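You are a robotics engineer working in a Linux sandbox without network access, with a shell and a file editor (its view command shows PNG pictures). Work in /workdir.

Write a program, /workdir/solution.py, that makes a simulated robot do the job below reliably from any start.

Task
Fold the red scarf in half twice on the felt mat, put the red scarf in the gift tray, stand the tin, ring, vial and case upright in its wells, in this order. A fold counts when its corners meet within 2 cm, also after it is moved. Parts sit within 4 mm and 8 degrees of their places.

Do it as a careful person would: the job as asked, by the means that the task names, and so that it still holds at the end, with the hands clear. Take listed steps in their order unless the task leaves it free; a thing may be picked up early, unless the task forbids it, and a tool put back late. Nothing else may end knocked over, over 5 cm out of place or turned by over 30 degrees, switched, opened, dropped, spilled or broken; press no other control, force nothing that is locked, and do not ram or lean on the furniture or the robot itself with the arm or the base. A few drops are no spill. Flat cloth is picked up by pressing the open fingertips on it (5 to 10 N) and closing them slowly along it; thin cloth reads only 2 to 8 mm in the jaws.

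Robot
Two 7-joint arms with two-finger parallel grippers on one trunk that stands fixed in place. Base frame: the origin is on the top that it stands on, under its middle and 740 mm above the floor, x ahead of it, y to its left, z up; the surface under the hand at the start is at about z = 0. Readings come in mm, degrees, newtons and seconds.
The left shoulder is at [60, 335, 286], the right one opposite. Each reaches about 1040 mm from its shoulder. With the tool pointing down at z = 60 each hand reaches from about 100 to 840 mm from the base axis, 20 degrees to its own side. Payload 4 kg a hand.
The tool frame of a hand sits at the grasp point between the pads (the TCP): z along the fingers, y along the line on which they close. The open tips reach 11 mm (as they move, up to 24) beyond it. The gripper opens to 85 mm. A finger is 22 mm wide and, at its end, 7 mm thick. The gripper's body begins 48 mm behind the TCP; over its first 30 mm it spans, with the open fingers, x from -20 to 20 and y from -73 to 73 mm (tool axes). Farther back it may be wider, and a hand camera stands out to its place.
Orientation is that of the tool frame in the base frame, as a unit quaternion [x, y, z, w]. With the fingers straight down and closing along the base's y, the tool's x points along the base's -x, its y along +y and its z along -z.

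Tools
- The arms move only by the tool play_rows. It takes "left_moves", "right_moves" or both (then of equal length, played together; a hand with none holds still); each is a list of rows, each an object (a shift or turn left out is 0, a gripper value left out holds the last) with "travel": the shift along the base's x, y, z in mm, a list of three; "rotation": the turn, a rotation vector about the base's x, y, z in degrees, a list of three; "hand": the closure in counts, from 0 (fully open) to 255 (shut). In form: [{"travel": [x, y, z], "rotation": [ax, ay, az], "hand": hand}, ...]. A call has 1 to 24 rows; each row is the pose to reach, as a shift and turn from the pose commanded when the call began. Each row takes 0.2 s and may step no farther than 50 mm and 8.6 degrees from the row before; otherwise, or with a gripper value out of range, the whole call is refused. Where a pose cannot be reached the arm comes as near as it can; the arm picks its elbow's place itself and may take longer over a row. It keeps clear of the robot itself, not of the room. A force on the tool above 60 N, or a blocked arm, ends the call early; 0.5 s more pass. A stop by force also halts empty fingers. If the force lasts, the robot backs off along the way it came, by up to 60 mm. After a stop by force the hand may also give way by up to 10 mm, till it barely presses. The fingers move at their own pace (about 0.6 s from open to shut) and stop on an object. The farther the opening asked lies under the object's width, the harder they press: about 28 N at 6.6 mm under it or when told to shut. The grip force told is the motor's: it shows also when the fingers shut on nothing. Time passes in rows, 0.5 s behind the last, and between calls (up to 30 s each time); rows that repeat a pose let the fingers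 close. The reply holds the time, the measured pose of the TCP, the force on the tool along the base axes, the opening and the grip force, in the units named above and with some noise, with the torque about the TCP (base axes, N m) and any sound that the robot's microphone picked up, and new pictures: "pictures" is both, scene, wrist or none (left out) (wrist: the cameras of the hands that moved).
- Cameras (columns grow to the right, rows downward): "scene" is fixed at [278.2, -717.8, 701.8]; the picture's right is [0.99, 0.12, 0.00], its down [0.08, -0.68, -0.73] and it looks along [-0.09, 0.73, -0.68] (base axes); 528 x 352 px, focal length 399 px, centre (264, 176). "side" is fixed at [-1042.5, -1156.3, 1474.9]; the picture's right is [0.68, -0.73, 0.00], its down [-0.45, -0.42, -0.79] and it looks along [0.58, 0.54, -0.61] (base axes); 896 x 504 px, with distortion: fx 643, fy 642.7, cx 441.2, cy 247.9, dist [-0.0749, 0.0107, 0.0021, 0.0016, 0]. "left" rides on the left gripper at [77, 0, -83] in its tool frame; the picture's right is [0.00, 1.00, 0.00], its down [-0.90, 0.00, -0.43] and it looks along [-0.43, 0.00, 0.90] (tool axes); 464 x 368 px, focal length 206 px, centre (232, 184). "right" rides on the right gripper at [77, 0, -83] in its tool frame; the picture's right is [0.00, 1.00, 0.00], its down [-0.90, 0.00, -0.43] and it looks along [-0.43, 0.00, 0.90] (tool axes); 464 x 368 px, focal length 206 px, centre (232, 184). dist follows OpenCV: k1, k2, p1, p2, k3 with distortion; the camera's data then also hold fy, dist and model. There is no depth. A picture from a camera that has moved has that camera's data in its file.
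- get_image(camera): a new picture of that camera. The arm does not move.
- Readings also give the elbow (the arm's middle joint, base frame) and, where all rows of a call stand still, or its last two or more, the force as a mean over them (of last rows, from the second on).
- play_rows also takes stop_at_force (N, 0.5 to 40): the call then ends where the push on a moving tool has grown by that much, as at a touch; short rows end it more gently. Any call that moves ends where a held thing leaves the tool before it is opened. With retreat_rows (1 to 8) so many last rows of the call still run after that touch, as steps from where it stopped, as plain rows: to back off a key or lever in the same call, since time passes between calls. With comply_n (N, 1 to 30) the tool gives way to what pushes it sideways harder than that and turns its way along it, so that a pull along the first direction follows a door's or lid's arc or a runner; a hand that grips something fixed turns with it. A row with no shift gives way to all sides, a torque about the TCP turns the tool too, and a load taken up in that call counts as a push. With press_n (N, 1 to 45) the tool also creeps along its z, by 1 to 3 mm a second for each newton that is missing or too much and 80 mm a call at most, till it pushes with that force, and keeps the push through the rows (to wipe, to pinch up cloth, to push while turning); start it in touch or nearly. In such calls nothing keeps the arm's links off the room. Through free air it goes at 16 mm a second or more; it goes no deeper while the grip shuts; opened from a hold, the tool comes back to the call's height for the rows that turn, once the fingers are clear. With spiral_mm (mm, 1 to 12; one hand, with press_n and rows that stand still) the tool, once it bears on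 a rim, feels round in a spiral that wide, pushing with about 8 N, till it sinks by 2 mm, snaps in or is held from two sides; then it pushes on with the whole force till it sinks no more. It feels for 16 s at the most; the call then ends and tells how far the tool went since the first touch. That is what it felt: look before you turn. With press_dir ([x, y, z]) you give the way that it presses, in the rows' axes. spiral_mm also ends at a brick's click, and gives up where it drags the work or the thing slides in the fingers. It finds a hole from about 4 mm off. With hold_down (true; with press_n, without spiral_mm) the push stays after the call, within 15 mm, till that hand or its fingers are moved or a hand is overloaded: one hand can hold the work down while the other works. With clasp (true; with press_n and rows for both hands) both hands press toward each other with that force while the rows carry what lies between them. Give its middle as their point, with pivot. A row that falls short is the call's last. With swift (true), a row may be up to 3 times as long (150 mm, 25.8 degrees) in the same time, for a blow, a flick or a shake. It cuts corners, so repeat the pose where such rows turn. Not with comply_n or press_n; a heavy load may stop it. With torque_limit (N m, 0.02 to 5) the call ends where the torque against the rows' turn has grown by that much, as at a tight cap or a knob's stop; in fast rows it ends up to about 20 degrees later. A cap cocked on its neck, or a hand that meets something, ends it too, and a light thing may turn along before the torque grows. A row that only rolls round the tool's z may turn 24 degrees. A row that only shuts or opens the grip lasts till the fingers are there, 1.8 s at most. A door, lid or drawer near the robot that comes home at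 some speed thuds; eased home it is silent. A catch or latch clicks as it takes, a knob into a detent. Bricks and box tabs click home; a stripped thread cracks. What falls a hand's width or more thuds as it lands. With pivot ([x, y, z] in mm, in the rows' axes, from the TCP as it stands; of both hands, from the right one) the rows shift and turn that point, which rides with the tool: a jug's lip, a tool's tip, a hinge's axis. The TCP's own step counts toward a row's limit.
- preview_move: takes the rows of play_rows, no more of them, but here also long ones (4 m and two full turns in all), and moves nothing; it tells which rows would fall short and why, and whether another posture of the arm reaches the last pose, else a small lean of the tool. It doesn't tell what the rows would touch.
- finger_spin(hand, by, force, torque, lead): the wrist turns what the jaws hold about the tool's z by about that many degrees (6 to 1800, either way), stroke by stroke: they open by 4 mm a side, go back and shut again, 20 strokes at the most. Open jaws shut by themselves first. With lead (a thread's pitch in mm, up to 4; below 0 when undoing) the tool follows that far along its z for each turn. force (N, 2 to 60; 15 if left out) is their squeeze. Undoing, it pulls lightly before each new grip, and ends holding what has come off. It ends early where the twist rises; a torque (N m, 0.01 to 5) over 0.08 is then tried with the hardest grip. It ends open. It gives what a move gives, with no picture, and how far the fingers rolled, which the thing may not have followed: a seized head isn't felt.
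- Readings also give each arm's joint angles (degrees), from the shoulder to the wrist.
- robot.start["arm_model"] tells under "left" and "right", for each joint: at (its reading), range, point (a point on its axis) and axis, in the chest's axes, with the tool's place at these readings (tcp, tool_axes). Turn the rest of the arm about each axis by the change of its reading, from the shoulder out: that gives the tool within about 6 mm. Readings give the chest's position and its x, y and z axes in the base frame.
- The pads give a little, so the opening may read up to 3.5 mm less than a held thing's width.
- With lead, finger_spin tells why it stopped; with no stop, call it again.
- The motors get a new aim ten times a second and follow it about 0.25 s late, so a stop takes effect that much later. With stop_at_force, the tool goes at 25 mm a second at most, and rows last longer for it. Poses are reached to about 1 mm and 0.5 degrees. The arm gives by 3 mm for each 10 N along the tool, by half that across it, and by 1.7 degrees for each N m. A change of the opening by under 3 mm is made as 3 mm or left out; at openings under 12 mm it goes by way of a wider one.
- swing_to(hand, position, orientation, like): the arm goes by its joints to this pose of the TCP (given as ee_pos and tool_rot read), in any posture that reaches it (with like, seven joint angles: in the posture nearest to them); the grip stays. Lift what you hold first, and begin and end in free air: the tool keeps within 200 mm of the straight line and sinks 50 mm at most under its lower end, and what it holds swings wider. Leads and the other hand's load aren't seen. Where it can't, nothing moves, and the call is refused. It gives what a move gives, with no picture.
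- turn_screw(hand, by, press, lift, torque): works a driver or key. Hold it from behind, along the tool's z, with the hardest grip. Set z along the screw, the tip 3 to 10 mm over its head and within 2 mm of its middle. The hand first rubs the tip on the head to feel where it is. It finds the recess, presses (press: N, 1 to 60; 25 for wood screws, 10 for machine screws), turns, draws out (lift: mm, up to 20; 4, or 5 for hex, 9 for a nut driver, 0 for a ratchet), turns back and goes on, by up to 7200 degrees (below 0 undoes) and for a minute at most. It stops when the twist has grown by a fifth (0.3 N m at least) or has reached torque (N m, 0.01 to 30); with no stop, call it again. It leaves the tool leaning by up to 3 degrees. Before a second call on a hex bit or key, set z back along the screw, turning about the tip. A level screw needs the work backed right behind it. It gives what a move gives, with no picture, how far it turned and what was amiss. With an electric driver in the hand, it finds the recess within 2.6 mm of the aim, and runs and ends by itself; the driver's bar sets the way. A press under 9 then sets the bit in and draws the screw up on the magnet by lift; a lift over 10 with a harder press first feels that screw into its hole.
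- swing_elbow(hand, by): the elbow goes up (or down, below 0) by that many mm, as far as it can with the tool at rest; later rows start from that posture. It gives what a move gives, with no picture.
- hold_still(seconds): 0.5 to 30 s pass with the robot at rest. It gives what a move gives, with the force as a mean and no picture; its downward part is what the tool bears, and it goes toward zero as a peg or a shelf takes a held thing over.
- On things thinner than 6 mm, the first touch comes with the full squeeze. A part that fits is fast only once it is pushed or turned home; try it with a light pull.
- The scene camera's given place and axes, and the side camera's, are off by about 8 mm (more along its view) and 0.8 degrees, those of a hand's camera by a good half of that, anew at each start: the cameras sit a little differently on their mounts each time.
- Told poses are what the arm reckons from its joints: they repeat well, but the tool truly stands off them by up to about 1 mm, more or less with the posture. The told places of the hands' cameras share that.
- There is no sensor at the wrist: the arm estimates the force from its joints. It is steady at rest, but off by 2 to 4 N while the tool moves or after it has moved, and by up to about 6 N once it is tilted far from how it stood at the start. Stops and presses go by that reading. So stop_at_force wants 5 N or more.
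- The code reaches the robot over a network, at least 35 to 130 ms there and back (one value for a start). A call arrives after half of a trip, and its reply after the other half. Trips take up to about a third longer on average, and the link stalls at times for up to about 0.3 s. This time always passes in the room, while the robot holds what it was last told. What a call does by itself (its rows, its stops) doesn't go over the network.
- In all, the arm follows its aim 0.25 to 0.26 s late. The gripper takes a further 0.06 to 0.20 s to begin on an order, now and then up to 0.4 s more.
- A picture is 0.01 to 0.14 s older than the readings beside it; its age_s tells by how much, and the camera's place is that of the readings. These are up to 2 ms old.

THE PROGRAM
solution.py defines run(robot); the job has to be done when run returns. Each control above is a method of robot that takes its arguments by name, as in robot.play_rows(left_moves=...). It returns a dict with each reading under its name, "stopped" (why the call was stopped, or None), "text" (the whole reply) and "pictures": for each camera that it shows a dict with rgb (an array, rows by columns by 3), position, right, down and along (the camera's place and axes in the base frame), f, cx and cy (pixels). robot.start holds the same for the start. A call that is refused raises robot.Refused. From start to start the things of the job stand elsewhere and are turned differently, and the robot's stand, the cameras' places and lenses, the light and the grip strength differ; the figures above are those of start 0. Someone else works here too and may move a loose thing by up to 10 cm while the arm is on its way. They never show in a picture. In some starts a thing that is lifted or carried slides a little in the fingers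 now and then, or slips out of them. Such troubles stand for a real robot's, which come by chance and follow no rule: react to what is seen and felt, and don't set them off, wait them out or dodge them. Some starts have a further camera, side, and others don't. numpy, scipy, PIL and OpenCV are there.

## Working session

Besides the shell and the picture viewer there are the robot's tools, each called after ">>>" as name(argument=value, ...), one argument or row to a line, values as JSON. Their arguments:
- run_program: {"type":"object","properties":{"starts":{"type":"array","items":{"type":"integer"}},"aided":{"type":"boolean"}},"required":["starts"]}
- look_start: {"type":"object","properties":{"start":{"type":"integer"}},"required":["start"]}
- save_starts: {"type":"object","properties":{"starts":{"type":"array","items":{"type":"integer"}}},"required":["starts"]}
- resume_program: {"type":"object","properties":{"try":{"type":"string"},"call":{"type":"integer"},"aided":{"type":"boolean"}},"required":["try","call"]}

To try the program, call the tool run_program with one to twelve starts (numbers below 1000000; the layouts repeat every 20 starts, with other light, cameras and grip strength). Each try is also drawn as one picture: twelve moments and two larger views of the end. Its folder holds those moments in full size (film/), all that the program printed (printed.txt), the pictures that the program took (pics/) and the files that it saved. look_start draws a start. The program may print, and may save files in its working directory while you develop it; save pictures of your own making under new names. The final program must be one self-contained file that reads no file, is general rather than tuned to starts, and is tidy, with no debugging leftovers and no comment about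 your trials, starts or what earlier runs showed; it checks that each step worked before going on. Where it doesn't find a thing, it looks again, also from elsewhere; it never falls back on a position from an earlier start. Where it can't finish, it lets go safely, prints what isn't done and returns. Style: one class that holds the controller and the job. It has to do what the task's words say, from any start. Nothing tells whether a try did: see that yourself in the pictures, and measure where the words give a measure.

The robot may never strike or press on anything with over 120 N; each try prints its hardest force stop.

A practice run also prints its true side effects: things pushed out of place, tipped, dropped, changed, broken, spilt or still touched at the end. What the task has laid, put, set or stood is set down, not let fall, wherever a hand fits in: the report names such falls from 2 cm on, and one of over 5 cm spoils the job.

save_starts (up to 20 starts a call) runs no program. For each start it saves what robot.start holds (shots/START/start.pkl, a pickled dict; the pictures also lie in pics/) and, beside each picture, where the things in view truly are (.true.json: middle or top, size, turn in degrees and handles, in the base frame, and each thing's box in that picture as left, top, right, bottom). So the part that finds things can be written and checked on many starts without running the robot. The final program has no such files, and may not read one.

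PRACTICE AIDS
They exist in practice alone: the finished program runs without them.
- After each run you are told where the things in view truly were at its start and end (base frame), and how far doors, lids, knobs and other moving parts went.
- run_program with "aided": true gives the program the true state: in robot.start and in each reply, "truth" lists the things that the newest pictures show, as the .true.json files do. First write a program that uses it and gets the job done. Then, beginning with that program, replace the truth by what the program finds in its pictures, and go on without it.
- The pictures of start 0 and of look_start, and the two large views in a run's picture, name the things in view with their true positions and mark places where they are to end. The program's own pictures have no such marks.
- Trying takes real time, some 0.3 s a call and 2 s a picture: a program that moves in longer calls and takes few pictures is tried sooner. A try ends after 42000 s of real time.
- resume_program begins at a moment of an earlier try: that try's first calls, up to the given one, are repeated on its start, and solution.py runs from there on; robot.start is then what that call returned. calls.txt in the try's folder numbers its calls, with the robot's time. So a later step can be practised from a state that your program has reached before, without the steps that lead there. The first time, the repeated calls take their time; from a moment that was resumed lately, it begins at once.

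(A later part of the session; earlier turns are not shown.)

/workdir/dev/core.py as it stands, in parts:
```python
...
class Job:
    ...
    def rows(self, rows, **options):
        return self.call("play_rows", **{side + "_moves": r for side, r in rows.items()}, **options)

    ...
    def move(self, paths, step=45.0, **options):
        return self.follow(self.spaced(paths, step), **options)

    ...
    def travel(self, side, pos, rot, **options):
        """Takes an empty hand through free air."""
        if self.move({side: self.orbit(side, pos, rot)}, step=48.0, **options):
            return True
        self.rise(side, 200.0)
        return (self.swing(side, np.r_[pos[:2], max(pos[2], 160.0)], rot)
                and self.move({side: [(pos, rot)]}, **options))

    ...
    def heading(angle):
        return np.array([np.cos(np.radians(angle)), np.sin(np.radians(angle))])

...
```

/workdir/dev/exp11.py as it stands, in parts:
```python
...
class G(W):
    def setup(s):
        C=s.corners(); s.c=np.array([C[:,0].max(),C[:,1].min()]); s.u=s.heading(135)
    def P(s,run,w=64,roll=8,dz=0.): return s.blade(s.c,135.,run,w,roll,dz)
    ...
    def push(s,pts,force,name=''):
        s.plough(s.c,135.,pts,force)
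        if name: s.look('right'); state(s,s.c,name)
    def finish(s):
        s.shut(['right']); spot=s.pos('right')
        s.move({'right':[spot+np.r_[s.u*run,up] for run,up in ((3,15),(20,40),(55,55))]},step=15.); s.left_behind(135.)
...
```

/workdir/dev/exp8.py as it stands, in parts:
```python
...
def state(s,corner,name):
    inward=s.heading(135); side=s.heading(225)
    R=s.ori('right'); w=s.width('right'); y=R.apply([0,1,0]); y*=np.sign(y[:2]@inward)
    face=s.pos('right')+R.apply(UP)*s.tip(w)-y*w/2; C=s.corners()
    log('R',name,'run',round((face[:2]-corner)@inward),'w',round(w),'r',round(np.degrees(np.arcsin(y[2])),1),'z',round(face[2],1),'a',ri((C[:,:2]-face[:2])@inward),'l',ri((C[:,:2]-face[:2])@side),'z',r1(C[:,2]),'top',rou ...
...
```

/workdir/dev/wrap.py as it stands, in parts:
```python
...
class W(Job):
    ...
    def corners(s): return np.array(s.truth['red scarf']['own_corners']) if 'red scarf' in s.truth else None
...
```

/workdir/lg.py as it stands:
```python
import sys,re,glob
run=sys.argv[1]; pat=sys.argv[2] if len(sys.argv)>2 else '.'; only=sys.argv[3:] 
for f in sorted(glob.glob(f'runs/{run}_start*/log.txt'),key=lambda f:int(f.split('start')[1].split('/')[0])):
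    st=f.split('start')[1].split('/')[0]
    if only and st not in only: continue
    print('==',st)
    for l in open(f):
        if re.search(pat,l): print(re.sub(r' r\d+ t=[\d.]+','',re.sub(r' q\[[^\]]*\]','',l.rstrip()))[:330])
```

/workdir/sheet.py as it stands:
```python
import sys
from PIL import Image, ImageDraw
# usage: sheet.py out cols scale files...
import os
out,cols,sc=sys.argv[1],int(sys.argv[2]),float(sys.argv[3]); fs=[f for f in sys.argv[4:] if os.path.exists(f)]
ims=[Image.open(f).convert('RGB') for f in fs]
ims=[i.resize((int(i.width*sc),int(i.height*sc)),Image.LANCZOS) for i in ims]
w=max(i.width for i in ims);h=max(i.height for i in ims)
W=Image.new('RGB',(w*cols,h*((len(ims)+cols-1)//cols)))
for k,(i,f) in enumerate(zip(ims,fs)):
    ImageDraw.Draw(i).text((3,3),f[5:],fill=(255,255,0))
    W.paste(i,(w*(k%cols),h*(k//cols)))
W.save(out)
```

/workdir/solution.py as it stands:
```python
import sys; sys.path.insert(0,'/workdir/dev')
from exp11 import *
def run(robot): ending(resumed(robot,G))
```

>>> resume_program(
  try="148_start66",
  call=51,
  aided=true,
)

```text
start 66: the program ran to its end; ended at 140 s after 16 calls; force stops 0; side effects: neckerchief is still touched; picture: runs/165_start66/film.png
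truly, at the start (base frame, mm): red scarf middle [400.0, -47.0, 3.0], its own corners [[220.0, 133.0, 3.0], [220.0, -227.0, 3.0], [580.0, -227.0, 3.0], [580.0, 133.0, 3.0]], 100% lying open; felt mat top [460.0, -27.0, 3.0], turned 90.0 degrees; gift tray top [292.0, -438.0, 4.0], turned 90.0 degrees; hair pin tin middle [269.0, -767.0, 13.0], turned 86.0 degrees; wooden scarf ring middle [412.0, -722.0, 13.0], turned 141.0 degrees; glitter vial middle [91.0, -730.0, 21.0], turned -140.0 degrees; brooch case middle [123.0, -661.0, 15.0], turned 90.0 degrees; bare hair stick middle [232.0, -847.0, 22.0], turned -90.0 degrees; bare hair stick middle [232.0, -885.0, 22.0], turned -90.0 degrees; stick rest middle [210.0, -885.0, 11.0], turned -90.0 degrees; bare hair stick middle [232.0, -923.0, 22.0], turned -90.0 degrees; gift tray middle [292.0, -478.0, 15.0], turned -90.0 degrees
truly, at the end (base frame, mm): red scarf middle [357.0, -8.0, 23.0], its own corners [[369.0, -18.0, 60.0], [424.0, -67.0, 3.0], [372.0, -14.0, 54.0], [366.0, -20.0, 55.0]], 21% lying open; felt mat top [460.0, -27.0, 3.0], turned 90.0 degrees; gift tray top [292.0, -438.0, 4.0], turned 90.0 degrees; hair pin tin middle [269.0, -767.0, 13.0], turned 86.0 degrees; wooden scarf ring middle [412.0, -722.0, 13.0], turned 141.0 degrees; glitter vial middle [91.0, -730.0, 21.0], turned -140.0 degrees; brooch case middle [123.0, -661.0, 15.0], turned 90.0 degrees; folded teal t-shirt middle [345.0, 368.0, 31.0], turned -89.0 degrees; folded teal t-shirt middle [355.0, 372.0, 10.0], turned -91.0 degrees
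```

```bash
cd /workdir && for r in 164 165; do python3 lg.py $r '^R|stop|short' | cut -c1-170; done; python3 sheet.py /tmp/a.png 5 0.7 runs/164_start64/v*_right.png runs/165_start66/v*_right.png
```

```text
== 64
R nudge run 34 w 66 r 6.6 z 4.5 a [4,1,1,4] l [-1,-4,-2,3] z [29.0,3.0,3.0,28.0] top 33
R half run 63 w 36 r 6.4 z 4.4 a [2,0,1,3] l [-3,-2,-1,0] z [52.0,3.0,6.0,49.0] top 52
R rock run 68 w 37 r 0.7 z 4.3 a [7,2,2,5] l [-7,-2,0,0] z [53.0,3.0,5.0,49.0] top 53
R pinched run 83 w 15 r 1.7 z 4.7 a [4,1,1,4] l [-9,-3,0,0] z [48.0,3.0,6.0,47.0] top 48
R lifted 0 w2.5 [[4,4],[0,0],[-2,-2],[-1,-2]] z [104,57,61,102] max 47 top 104 op 0.14
== 66
R nudge run 36 w 66 r 6.4 z 5.3 a [2,1,2,0] l [1,0,-2,7] z [6.0,3.0,4.0,3.0] top 29
R half run 66 w 36 r 6.5 z 5.1 a [3,1,3,0] l [3,-1,-1,7] z [7.0,3.0,4.0,3.0] top 41
R rock run 69 w 38 r 0.6 z 5.1 a [6,3,5,2] l [5,0,-1,7] z [8.0,3.0,4.0,3.0] top 40
R pinched run 81 w 15 r 1.3 z 5.4 a [4,-8,7,2] l [3,-1,-2,7] z [9.0,3.0,4.0,6.0] top 39
R lifted 1 w2.4 [[-14,12],[41,-37],[-11,16],[-17,10]] z [60,3,54,55] max 93 top 90 op 0.21
```

```bash
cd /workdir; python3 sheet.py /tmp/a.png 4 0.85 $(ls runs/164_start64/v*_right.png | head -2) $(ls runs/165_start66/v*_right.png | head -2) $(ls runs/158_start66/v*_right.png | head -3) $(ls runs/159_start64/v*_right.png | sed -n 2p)
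```

```text
(no output)
```

View /tmp/a.png

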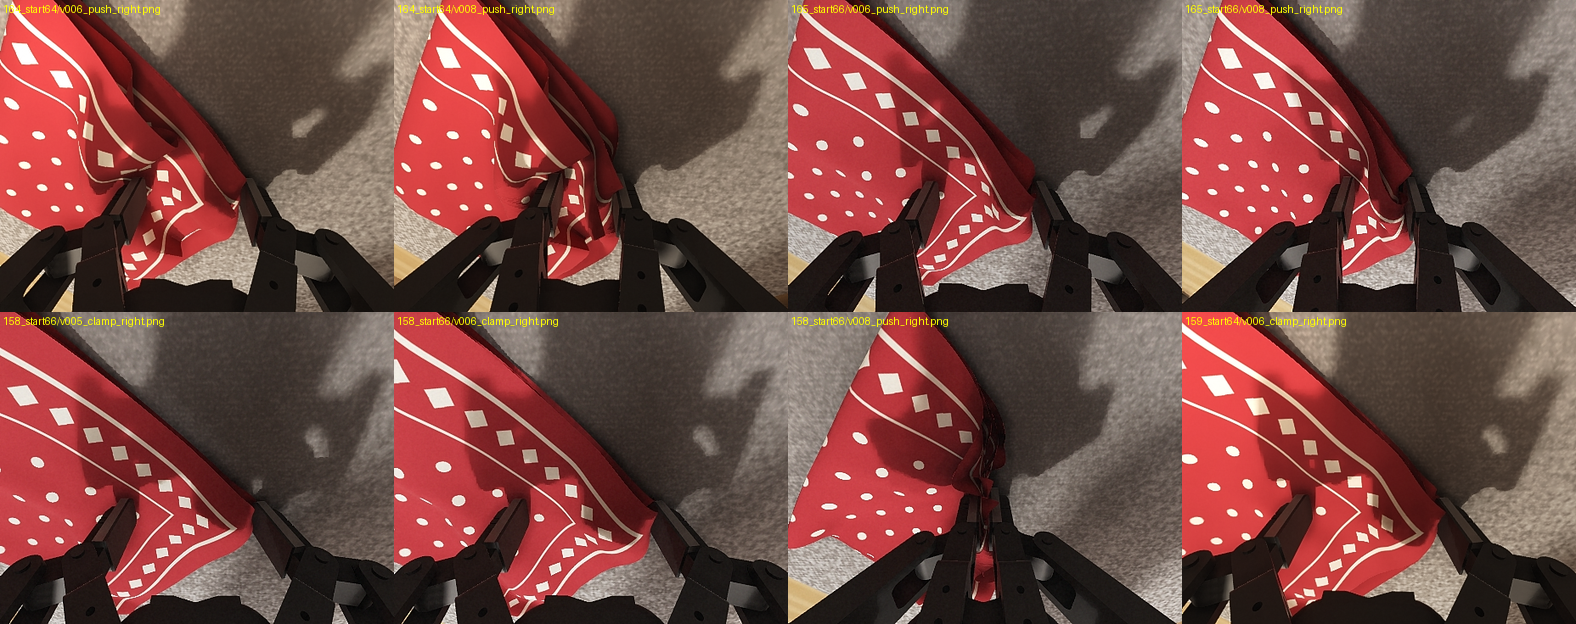

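```bash
cd /workdir; cat >> dev/exp11.py <<'E'
def narrow(s,roll=5.5,w=42,at=12,F=30.):
    s.setup(); log('R runs',ri((s.corners()[:,:2]-s.c)@s.u),'lat',ri((s.corners()[:,:2]-s.c)@s.heading(225)))
    s.travel('right',*s.P(at,w,roll,35),grip=w); s.move({'right':[s.P(at,w,roll,5),s.P(at,w,roll,1)]},step=10.)
    s.rows({'right':[{}]*5},press_n=F,press_dir=[0,0,-1],pictures='wrist'); state(s,s.c,'clamped')
    s.rows({'right':[{'travel':np.r_[s.u*d,0].tolist()} for d in (20,40,40)]},press_n=F,press_dir=[0,0,-1],pictures='wrist'); state(s,s.c,'dragged')
    s.push([(at+40,w,roll),(at+40+w-14,14,3),(at+40+w-6,6,0)],14.,'close'); s.finish()
E
sed -i 's/ending(res/narrow(res/' solution.py
```

```text
(no output)
```

>>> resume_program(
  try="148_start66",
  call=51,
  aided=true,
)

```text
start 66: the program ran to its end; ended at 141 s after 14 calls; force stops 0; side effects: neckerchief is still touched; picture: runs/166_start66/film.png
truly, at the start (base frame, mm): red scarf middle [400.0, -47.0, 3.0], its own corners [[220.0, 133.0, 3.0], [220.0, -227.0, 3.0], [580.0, -227.0, 3.0], [580.0, 133.0, 3.0]], 100% lying open; felt mat top [460.0, -27.0, 3.0], turned 90.0 degrees; gift tray top [292.0, -438.0, 4.0], turned 90.0 degrees; hair pin tin middle [269.0, -767.0, 13.0], turned 86.0 degrees; wooden scarf ring middle [412.0, -722.0, 13.0], turned 141.0 degrees; glitter vial middle [91.0, -730.0, 21.0], turned -140.0 degrees; brooch case middle [123.0, -661.0, 15.0], turned 90.0 degrees; bare hair stick middle [232.0, -847.0, 22.0], turned -90.0 degrees; bare hair stick middle [232.0, -885.0, 22.0], turned -90.0 degrees; stick rest middle [210.0, -885.0, 11.0], turned -90.0 degrees; bare hair stick middle [232.0, -923.0, 22.0], turned -90.0 degrees;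 gift tray middle [292.0, -478.0, 15.0], turned -90.0 degrees
truly, at the end (base frame, mm): red scarf middle [369.0, -19.0, 8.0], its own corners [[400.0, -52.0, 4.0], [428.0, -68.0, 4.0], [429.0, -65.0, 4.0], [401.0, -51.0, 4.0]], 23% lying open; felt mat top [460.0, -27.0, 3.0], turned 90.0 degrees; gift tray top [292.0, -438.0, 4.0], turned 90.0 degrees; hair pin tin middle [269.0, -767.0, 13.0], turned 86.0 degrees; wooden scarf ring middle [412.0, -722.0, 13.0], turned 141.0 degrees; glitter vial middle [91.0, -730.0, 21.0], turned -140.0 degrees; brooch case middle [123.0, -661.0, 15.0], turned 90.0 degrees; folded teal t-shirt middle [345.0, 368.0, 31.0], turned -89.0 degrees; folded teal t-shirt middle [355.0, 372.0, 10.0], turned -91.0 degrees
```

>>> resume_program(
  try="148_start64",
  call=52,
  aided=true,
)

```text
start 64: the program ran to its end; ended at 139 s after 14 calls; force stops 0; side effects: none; picture: runs/167_start64/film.png
truly, at the start (base frame, mm): red scarf middle [400.0, 53.0, 3.0], its own corners [[220.0, 233.0, 3.0], [220.0, -127.0, 3.0], [580.0, -127.0, 3.0], [580.0, 233.0, 3.0]], 100% lying open; felt mat top [460.0, 73.0, 3.0], turned 90.0 degrees; gift tray top [292.0, -338.0, 4.0], turned 90.0 degrees; hair pin tin middle [565.0, -610.0, 13.0], turned 148.0 degrees; wooden scarf ring middle [143.0, -638.0, 13.0], turned 179.0 degrees; glitter vial middle [202.0, -559.0, 21.0], turned -104.0 degrees; brooch case middle [487.0, -625.0, 15.0], turned 161.0 degrees; bare hair stick middle [232.0, -747.0, 22.0], turned -90.0 degrees; bare hair stick middle [232.0, -785.0, 22.0], turned -90.0 degrees; small wicker basket middle [498.0, -391.0, 20.0], turned -91.0 degrees; gift tray middle [292.0, -378.0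, 15.0], turned -90.0 degrees; stick rest middle [210.0, -785.0, 11.0], turned -90.0 degrees; bare hair stick middle [232.0, -823.0, 22.0], turned -90.0 degrees; hair stick pattern card middle [619.0, -945.0, 133.0], turned -90.0 degrees; pearl bead middle [260.0, -930.0, 11.0], turned -90.0 degrees
truly, at the end (base frame, mm): red scarf middle [363.0, 27.0, 8.0], its own corners [[413.0, -18.0, 5.0], [424.0, -19.0, 3.0], [421.0, -21.0, 4.0], [411.0, -20.0, 4.0]], 23% lying open; felt mat top [460.0, 73.0, 3.0], turned 90.0 degrees; gift tray top [292.0, -338.0, 4.0], turned 90.0 degrees; hair pin tin middle [565.0, -610.0, 13.0], turned 148.0 degrees; wooden scarf ring middle [143.0, -638.0, 13.0], turned 179.0 degrees; glitter vial middle [202.0, -559.0, 21.0], turned -104.0 degrees; brooch case middle [487.0, -625.0, 15.0], turned 161.0 degrees; folded teal t-shirt middle [345.0, 468.0, 31.0], turned -89.0 degrees; folded teal t-shirt middle [355.0, 472.0, 10.0], turned -91.0 degrees; small wicker basket middle [498.0, -391.0, 20.0], turned -91.0 degrees; gift tray middle [292.0, -378.0, 15.0], turned -90.0 degrees
```

```bash
cd /workdir && for r in 166 167; do python3 lg.py $r '^R|stop|short' | cut -c1-170; done
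```

```text
== 66
R runs [1,7,3,6] lat [0,-1,-3,6]
R clamped run 11 w 47 r 6.7 z 0.8 a [6,9,7,9] l [-1,-2,-4,6] z [3.0,3.0,3.0,3.0] top 26
R dragged run 38 w 69 r 5.7 z -10.1 a [23,25,24,24] l [-1,-2,-4,6] z [3.0,3.0,3.0,3.0] top 29
R close run 45 w 88 r 0.3 z -11.0 a [26,28,27,26] l [-1,-3,-3,6] z [3.0,3.0,3.0,4.0] top 33
[13 finish ] r[402.6,-46.3,29.6] F[-1,1,2] w2.4 g2 S[[400,-52,4],[428,-68,3],[429,-65,4],[401,-51,4]] top33 op0.23 stopped in row 4 (right hand): the held thing left the 
R lifted 0 w2.0 [[-14,7],[14,-9],[14,-6],[-14,8]] z [4,4,4,4] max 32 top 33 op 0.23
== 64
R runs [1,5,1,5] lat [1,-5,-1,5]
R clamped run 9 w 47 r 6.1 z 0.4 a [6,8,6,8] l [1,-4,-2,6] z [3.0,3.0,3.0,3.0] top 25
R dragged run 39 w 58 r 5.5 z -11.6 a [23,24,23,24] l [1,-4,-2,5] z [3.0,3.0,3.0,3.0] top 25
R close run 54 w 70 r 0.1 z -13.2 a [27,28,28,28] l [2,-5,-2,5] z [3.0,3.0,3.0,3.0] top 27
[13 finish ] r[401.1,-2.5,35.9] F[0,-1,0] w0.0 g23 S[[413,-18,5],[424,-19,3],[421,-21,4],[411,-20,4]] top25 op0.23 stopped in row 4 (right hand): the held thing left the 
R lifted 0 w0.0 [[-4,2],[7,0],[4,-2],[-6,0]] z [5,3,4,4] max 13 top 25 op 0.23
```

```bash
cd /workdir && ls dev && wc -l dev/p*.py
```

```text
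MUJOCO_LOG.TXT
__pycache__
asym.py
base.py
build.py
core.py
core_057.py
crop.py
dbg.py
ds.py
ev.py
ev2.py
ev3.py
ev4.py
ex.py
exp.py
exp10.py
exp11.py
exp12.py
exp13.py
exp2.py
exp3.py
exp4.py
exp5.py
exp6.py
exp7.py
exp8.py
exp9.py
flips.py
fold.py
full_wrapper.py
lib.py
mounts.pkl
p0_head.py
p1_motion.py
p2_vision.py
p3_cloth.py
p4_parts.py
pin.py
sim.py
sim2.py
t1.py
t2.py
t3.py
t4.py
t5.py
tc.py
tv1.py
vis0.py
viz.py
wrap.py
   71 dev/p0_head.py
  187 dev/p1_motion.py
  266 dev/p2_vision.py
  287 dev/p3_cloth.py
  252 dev/p4_parts.py
   11 dev/pin.py
 1074 total
```

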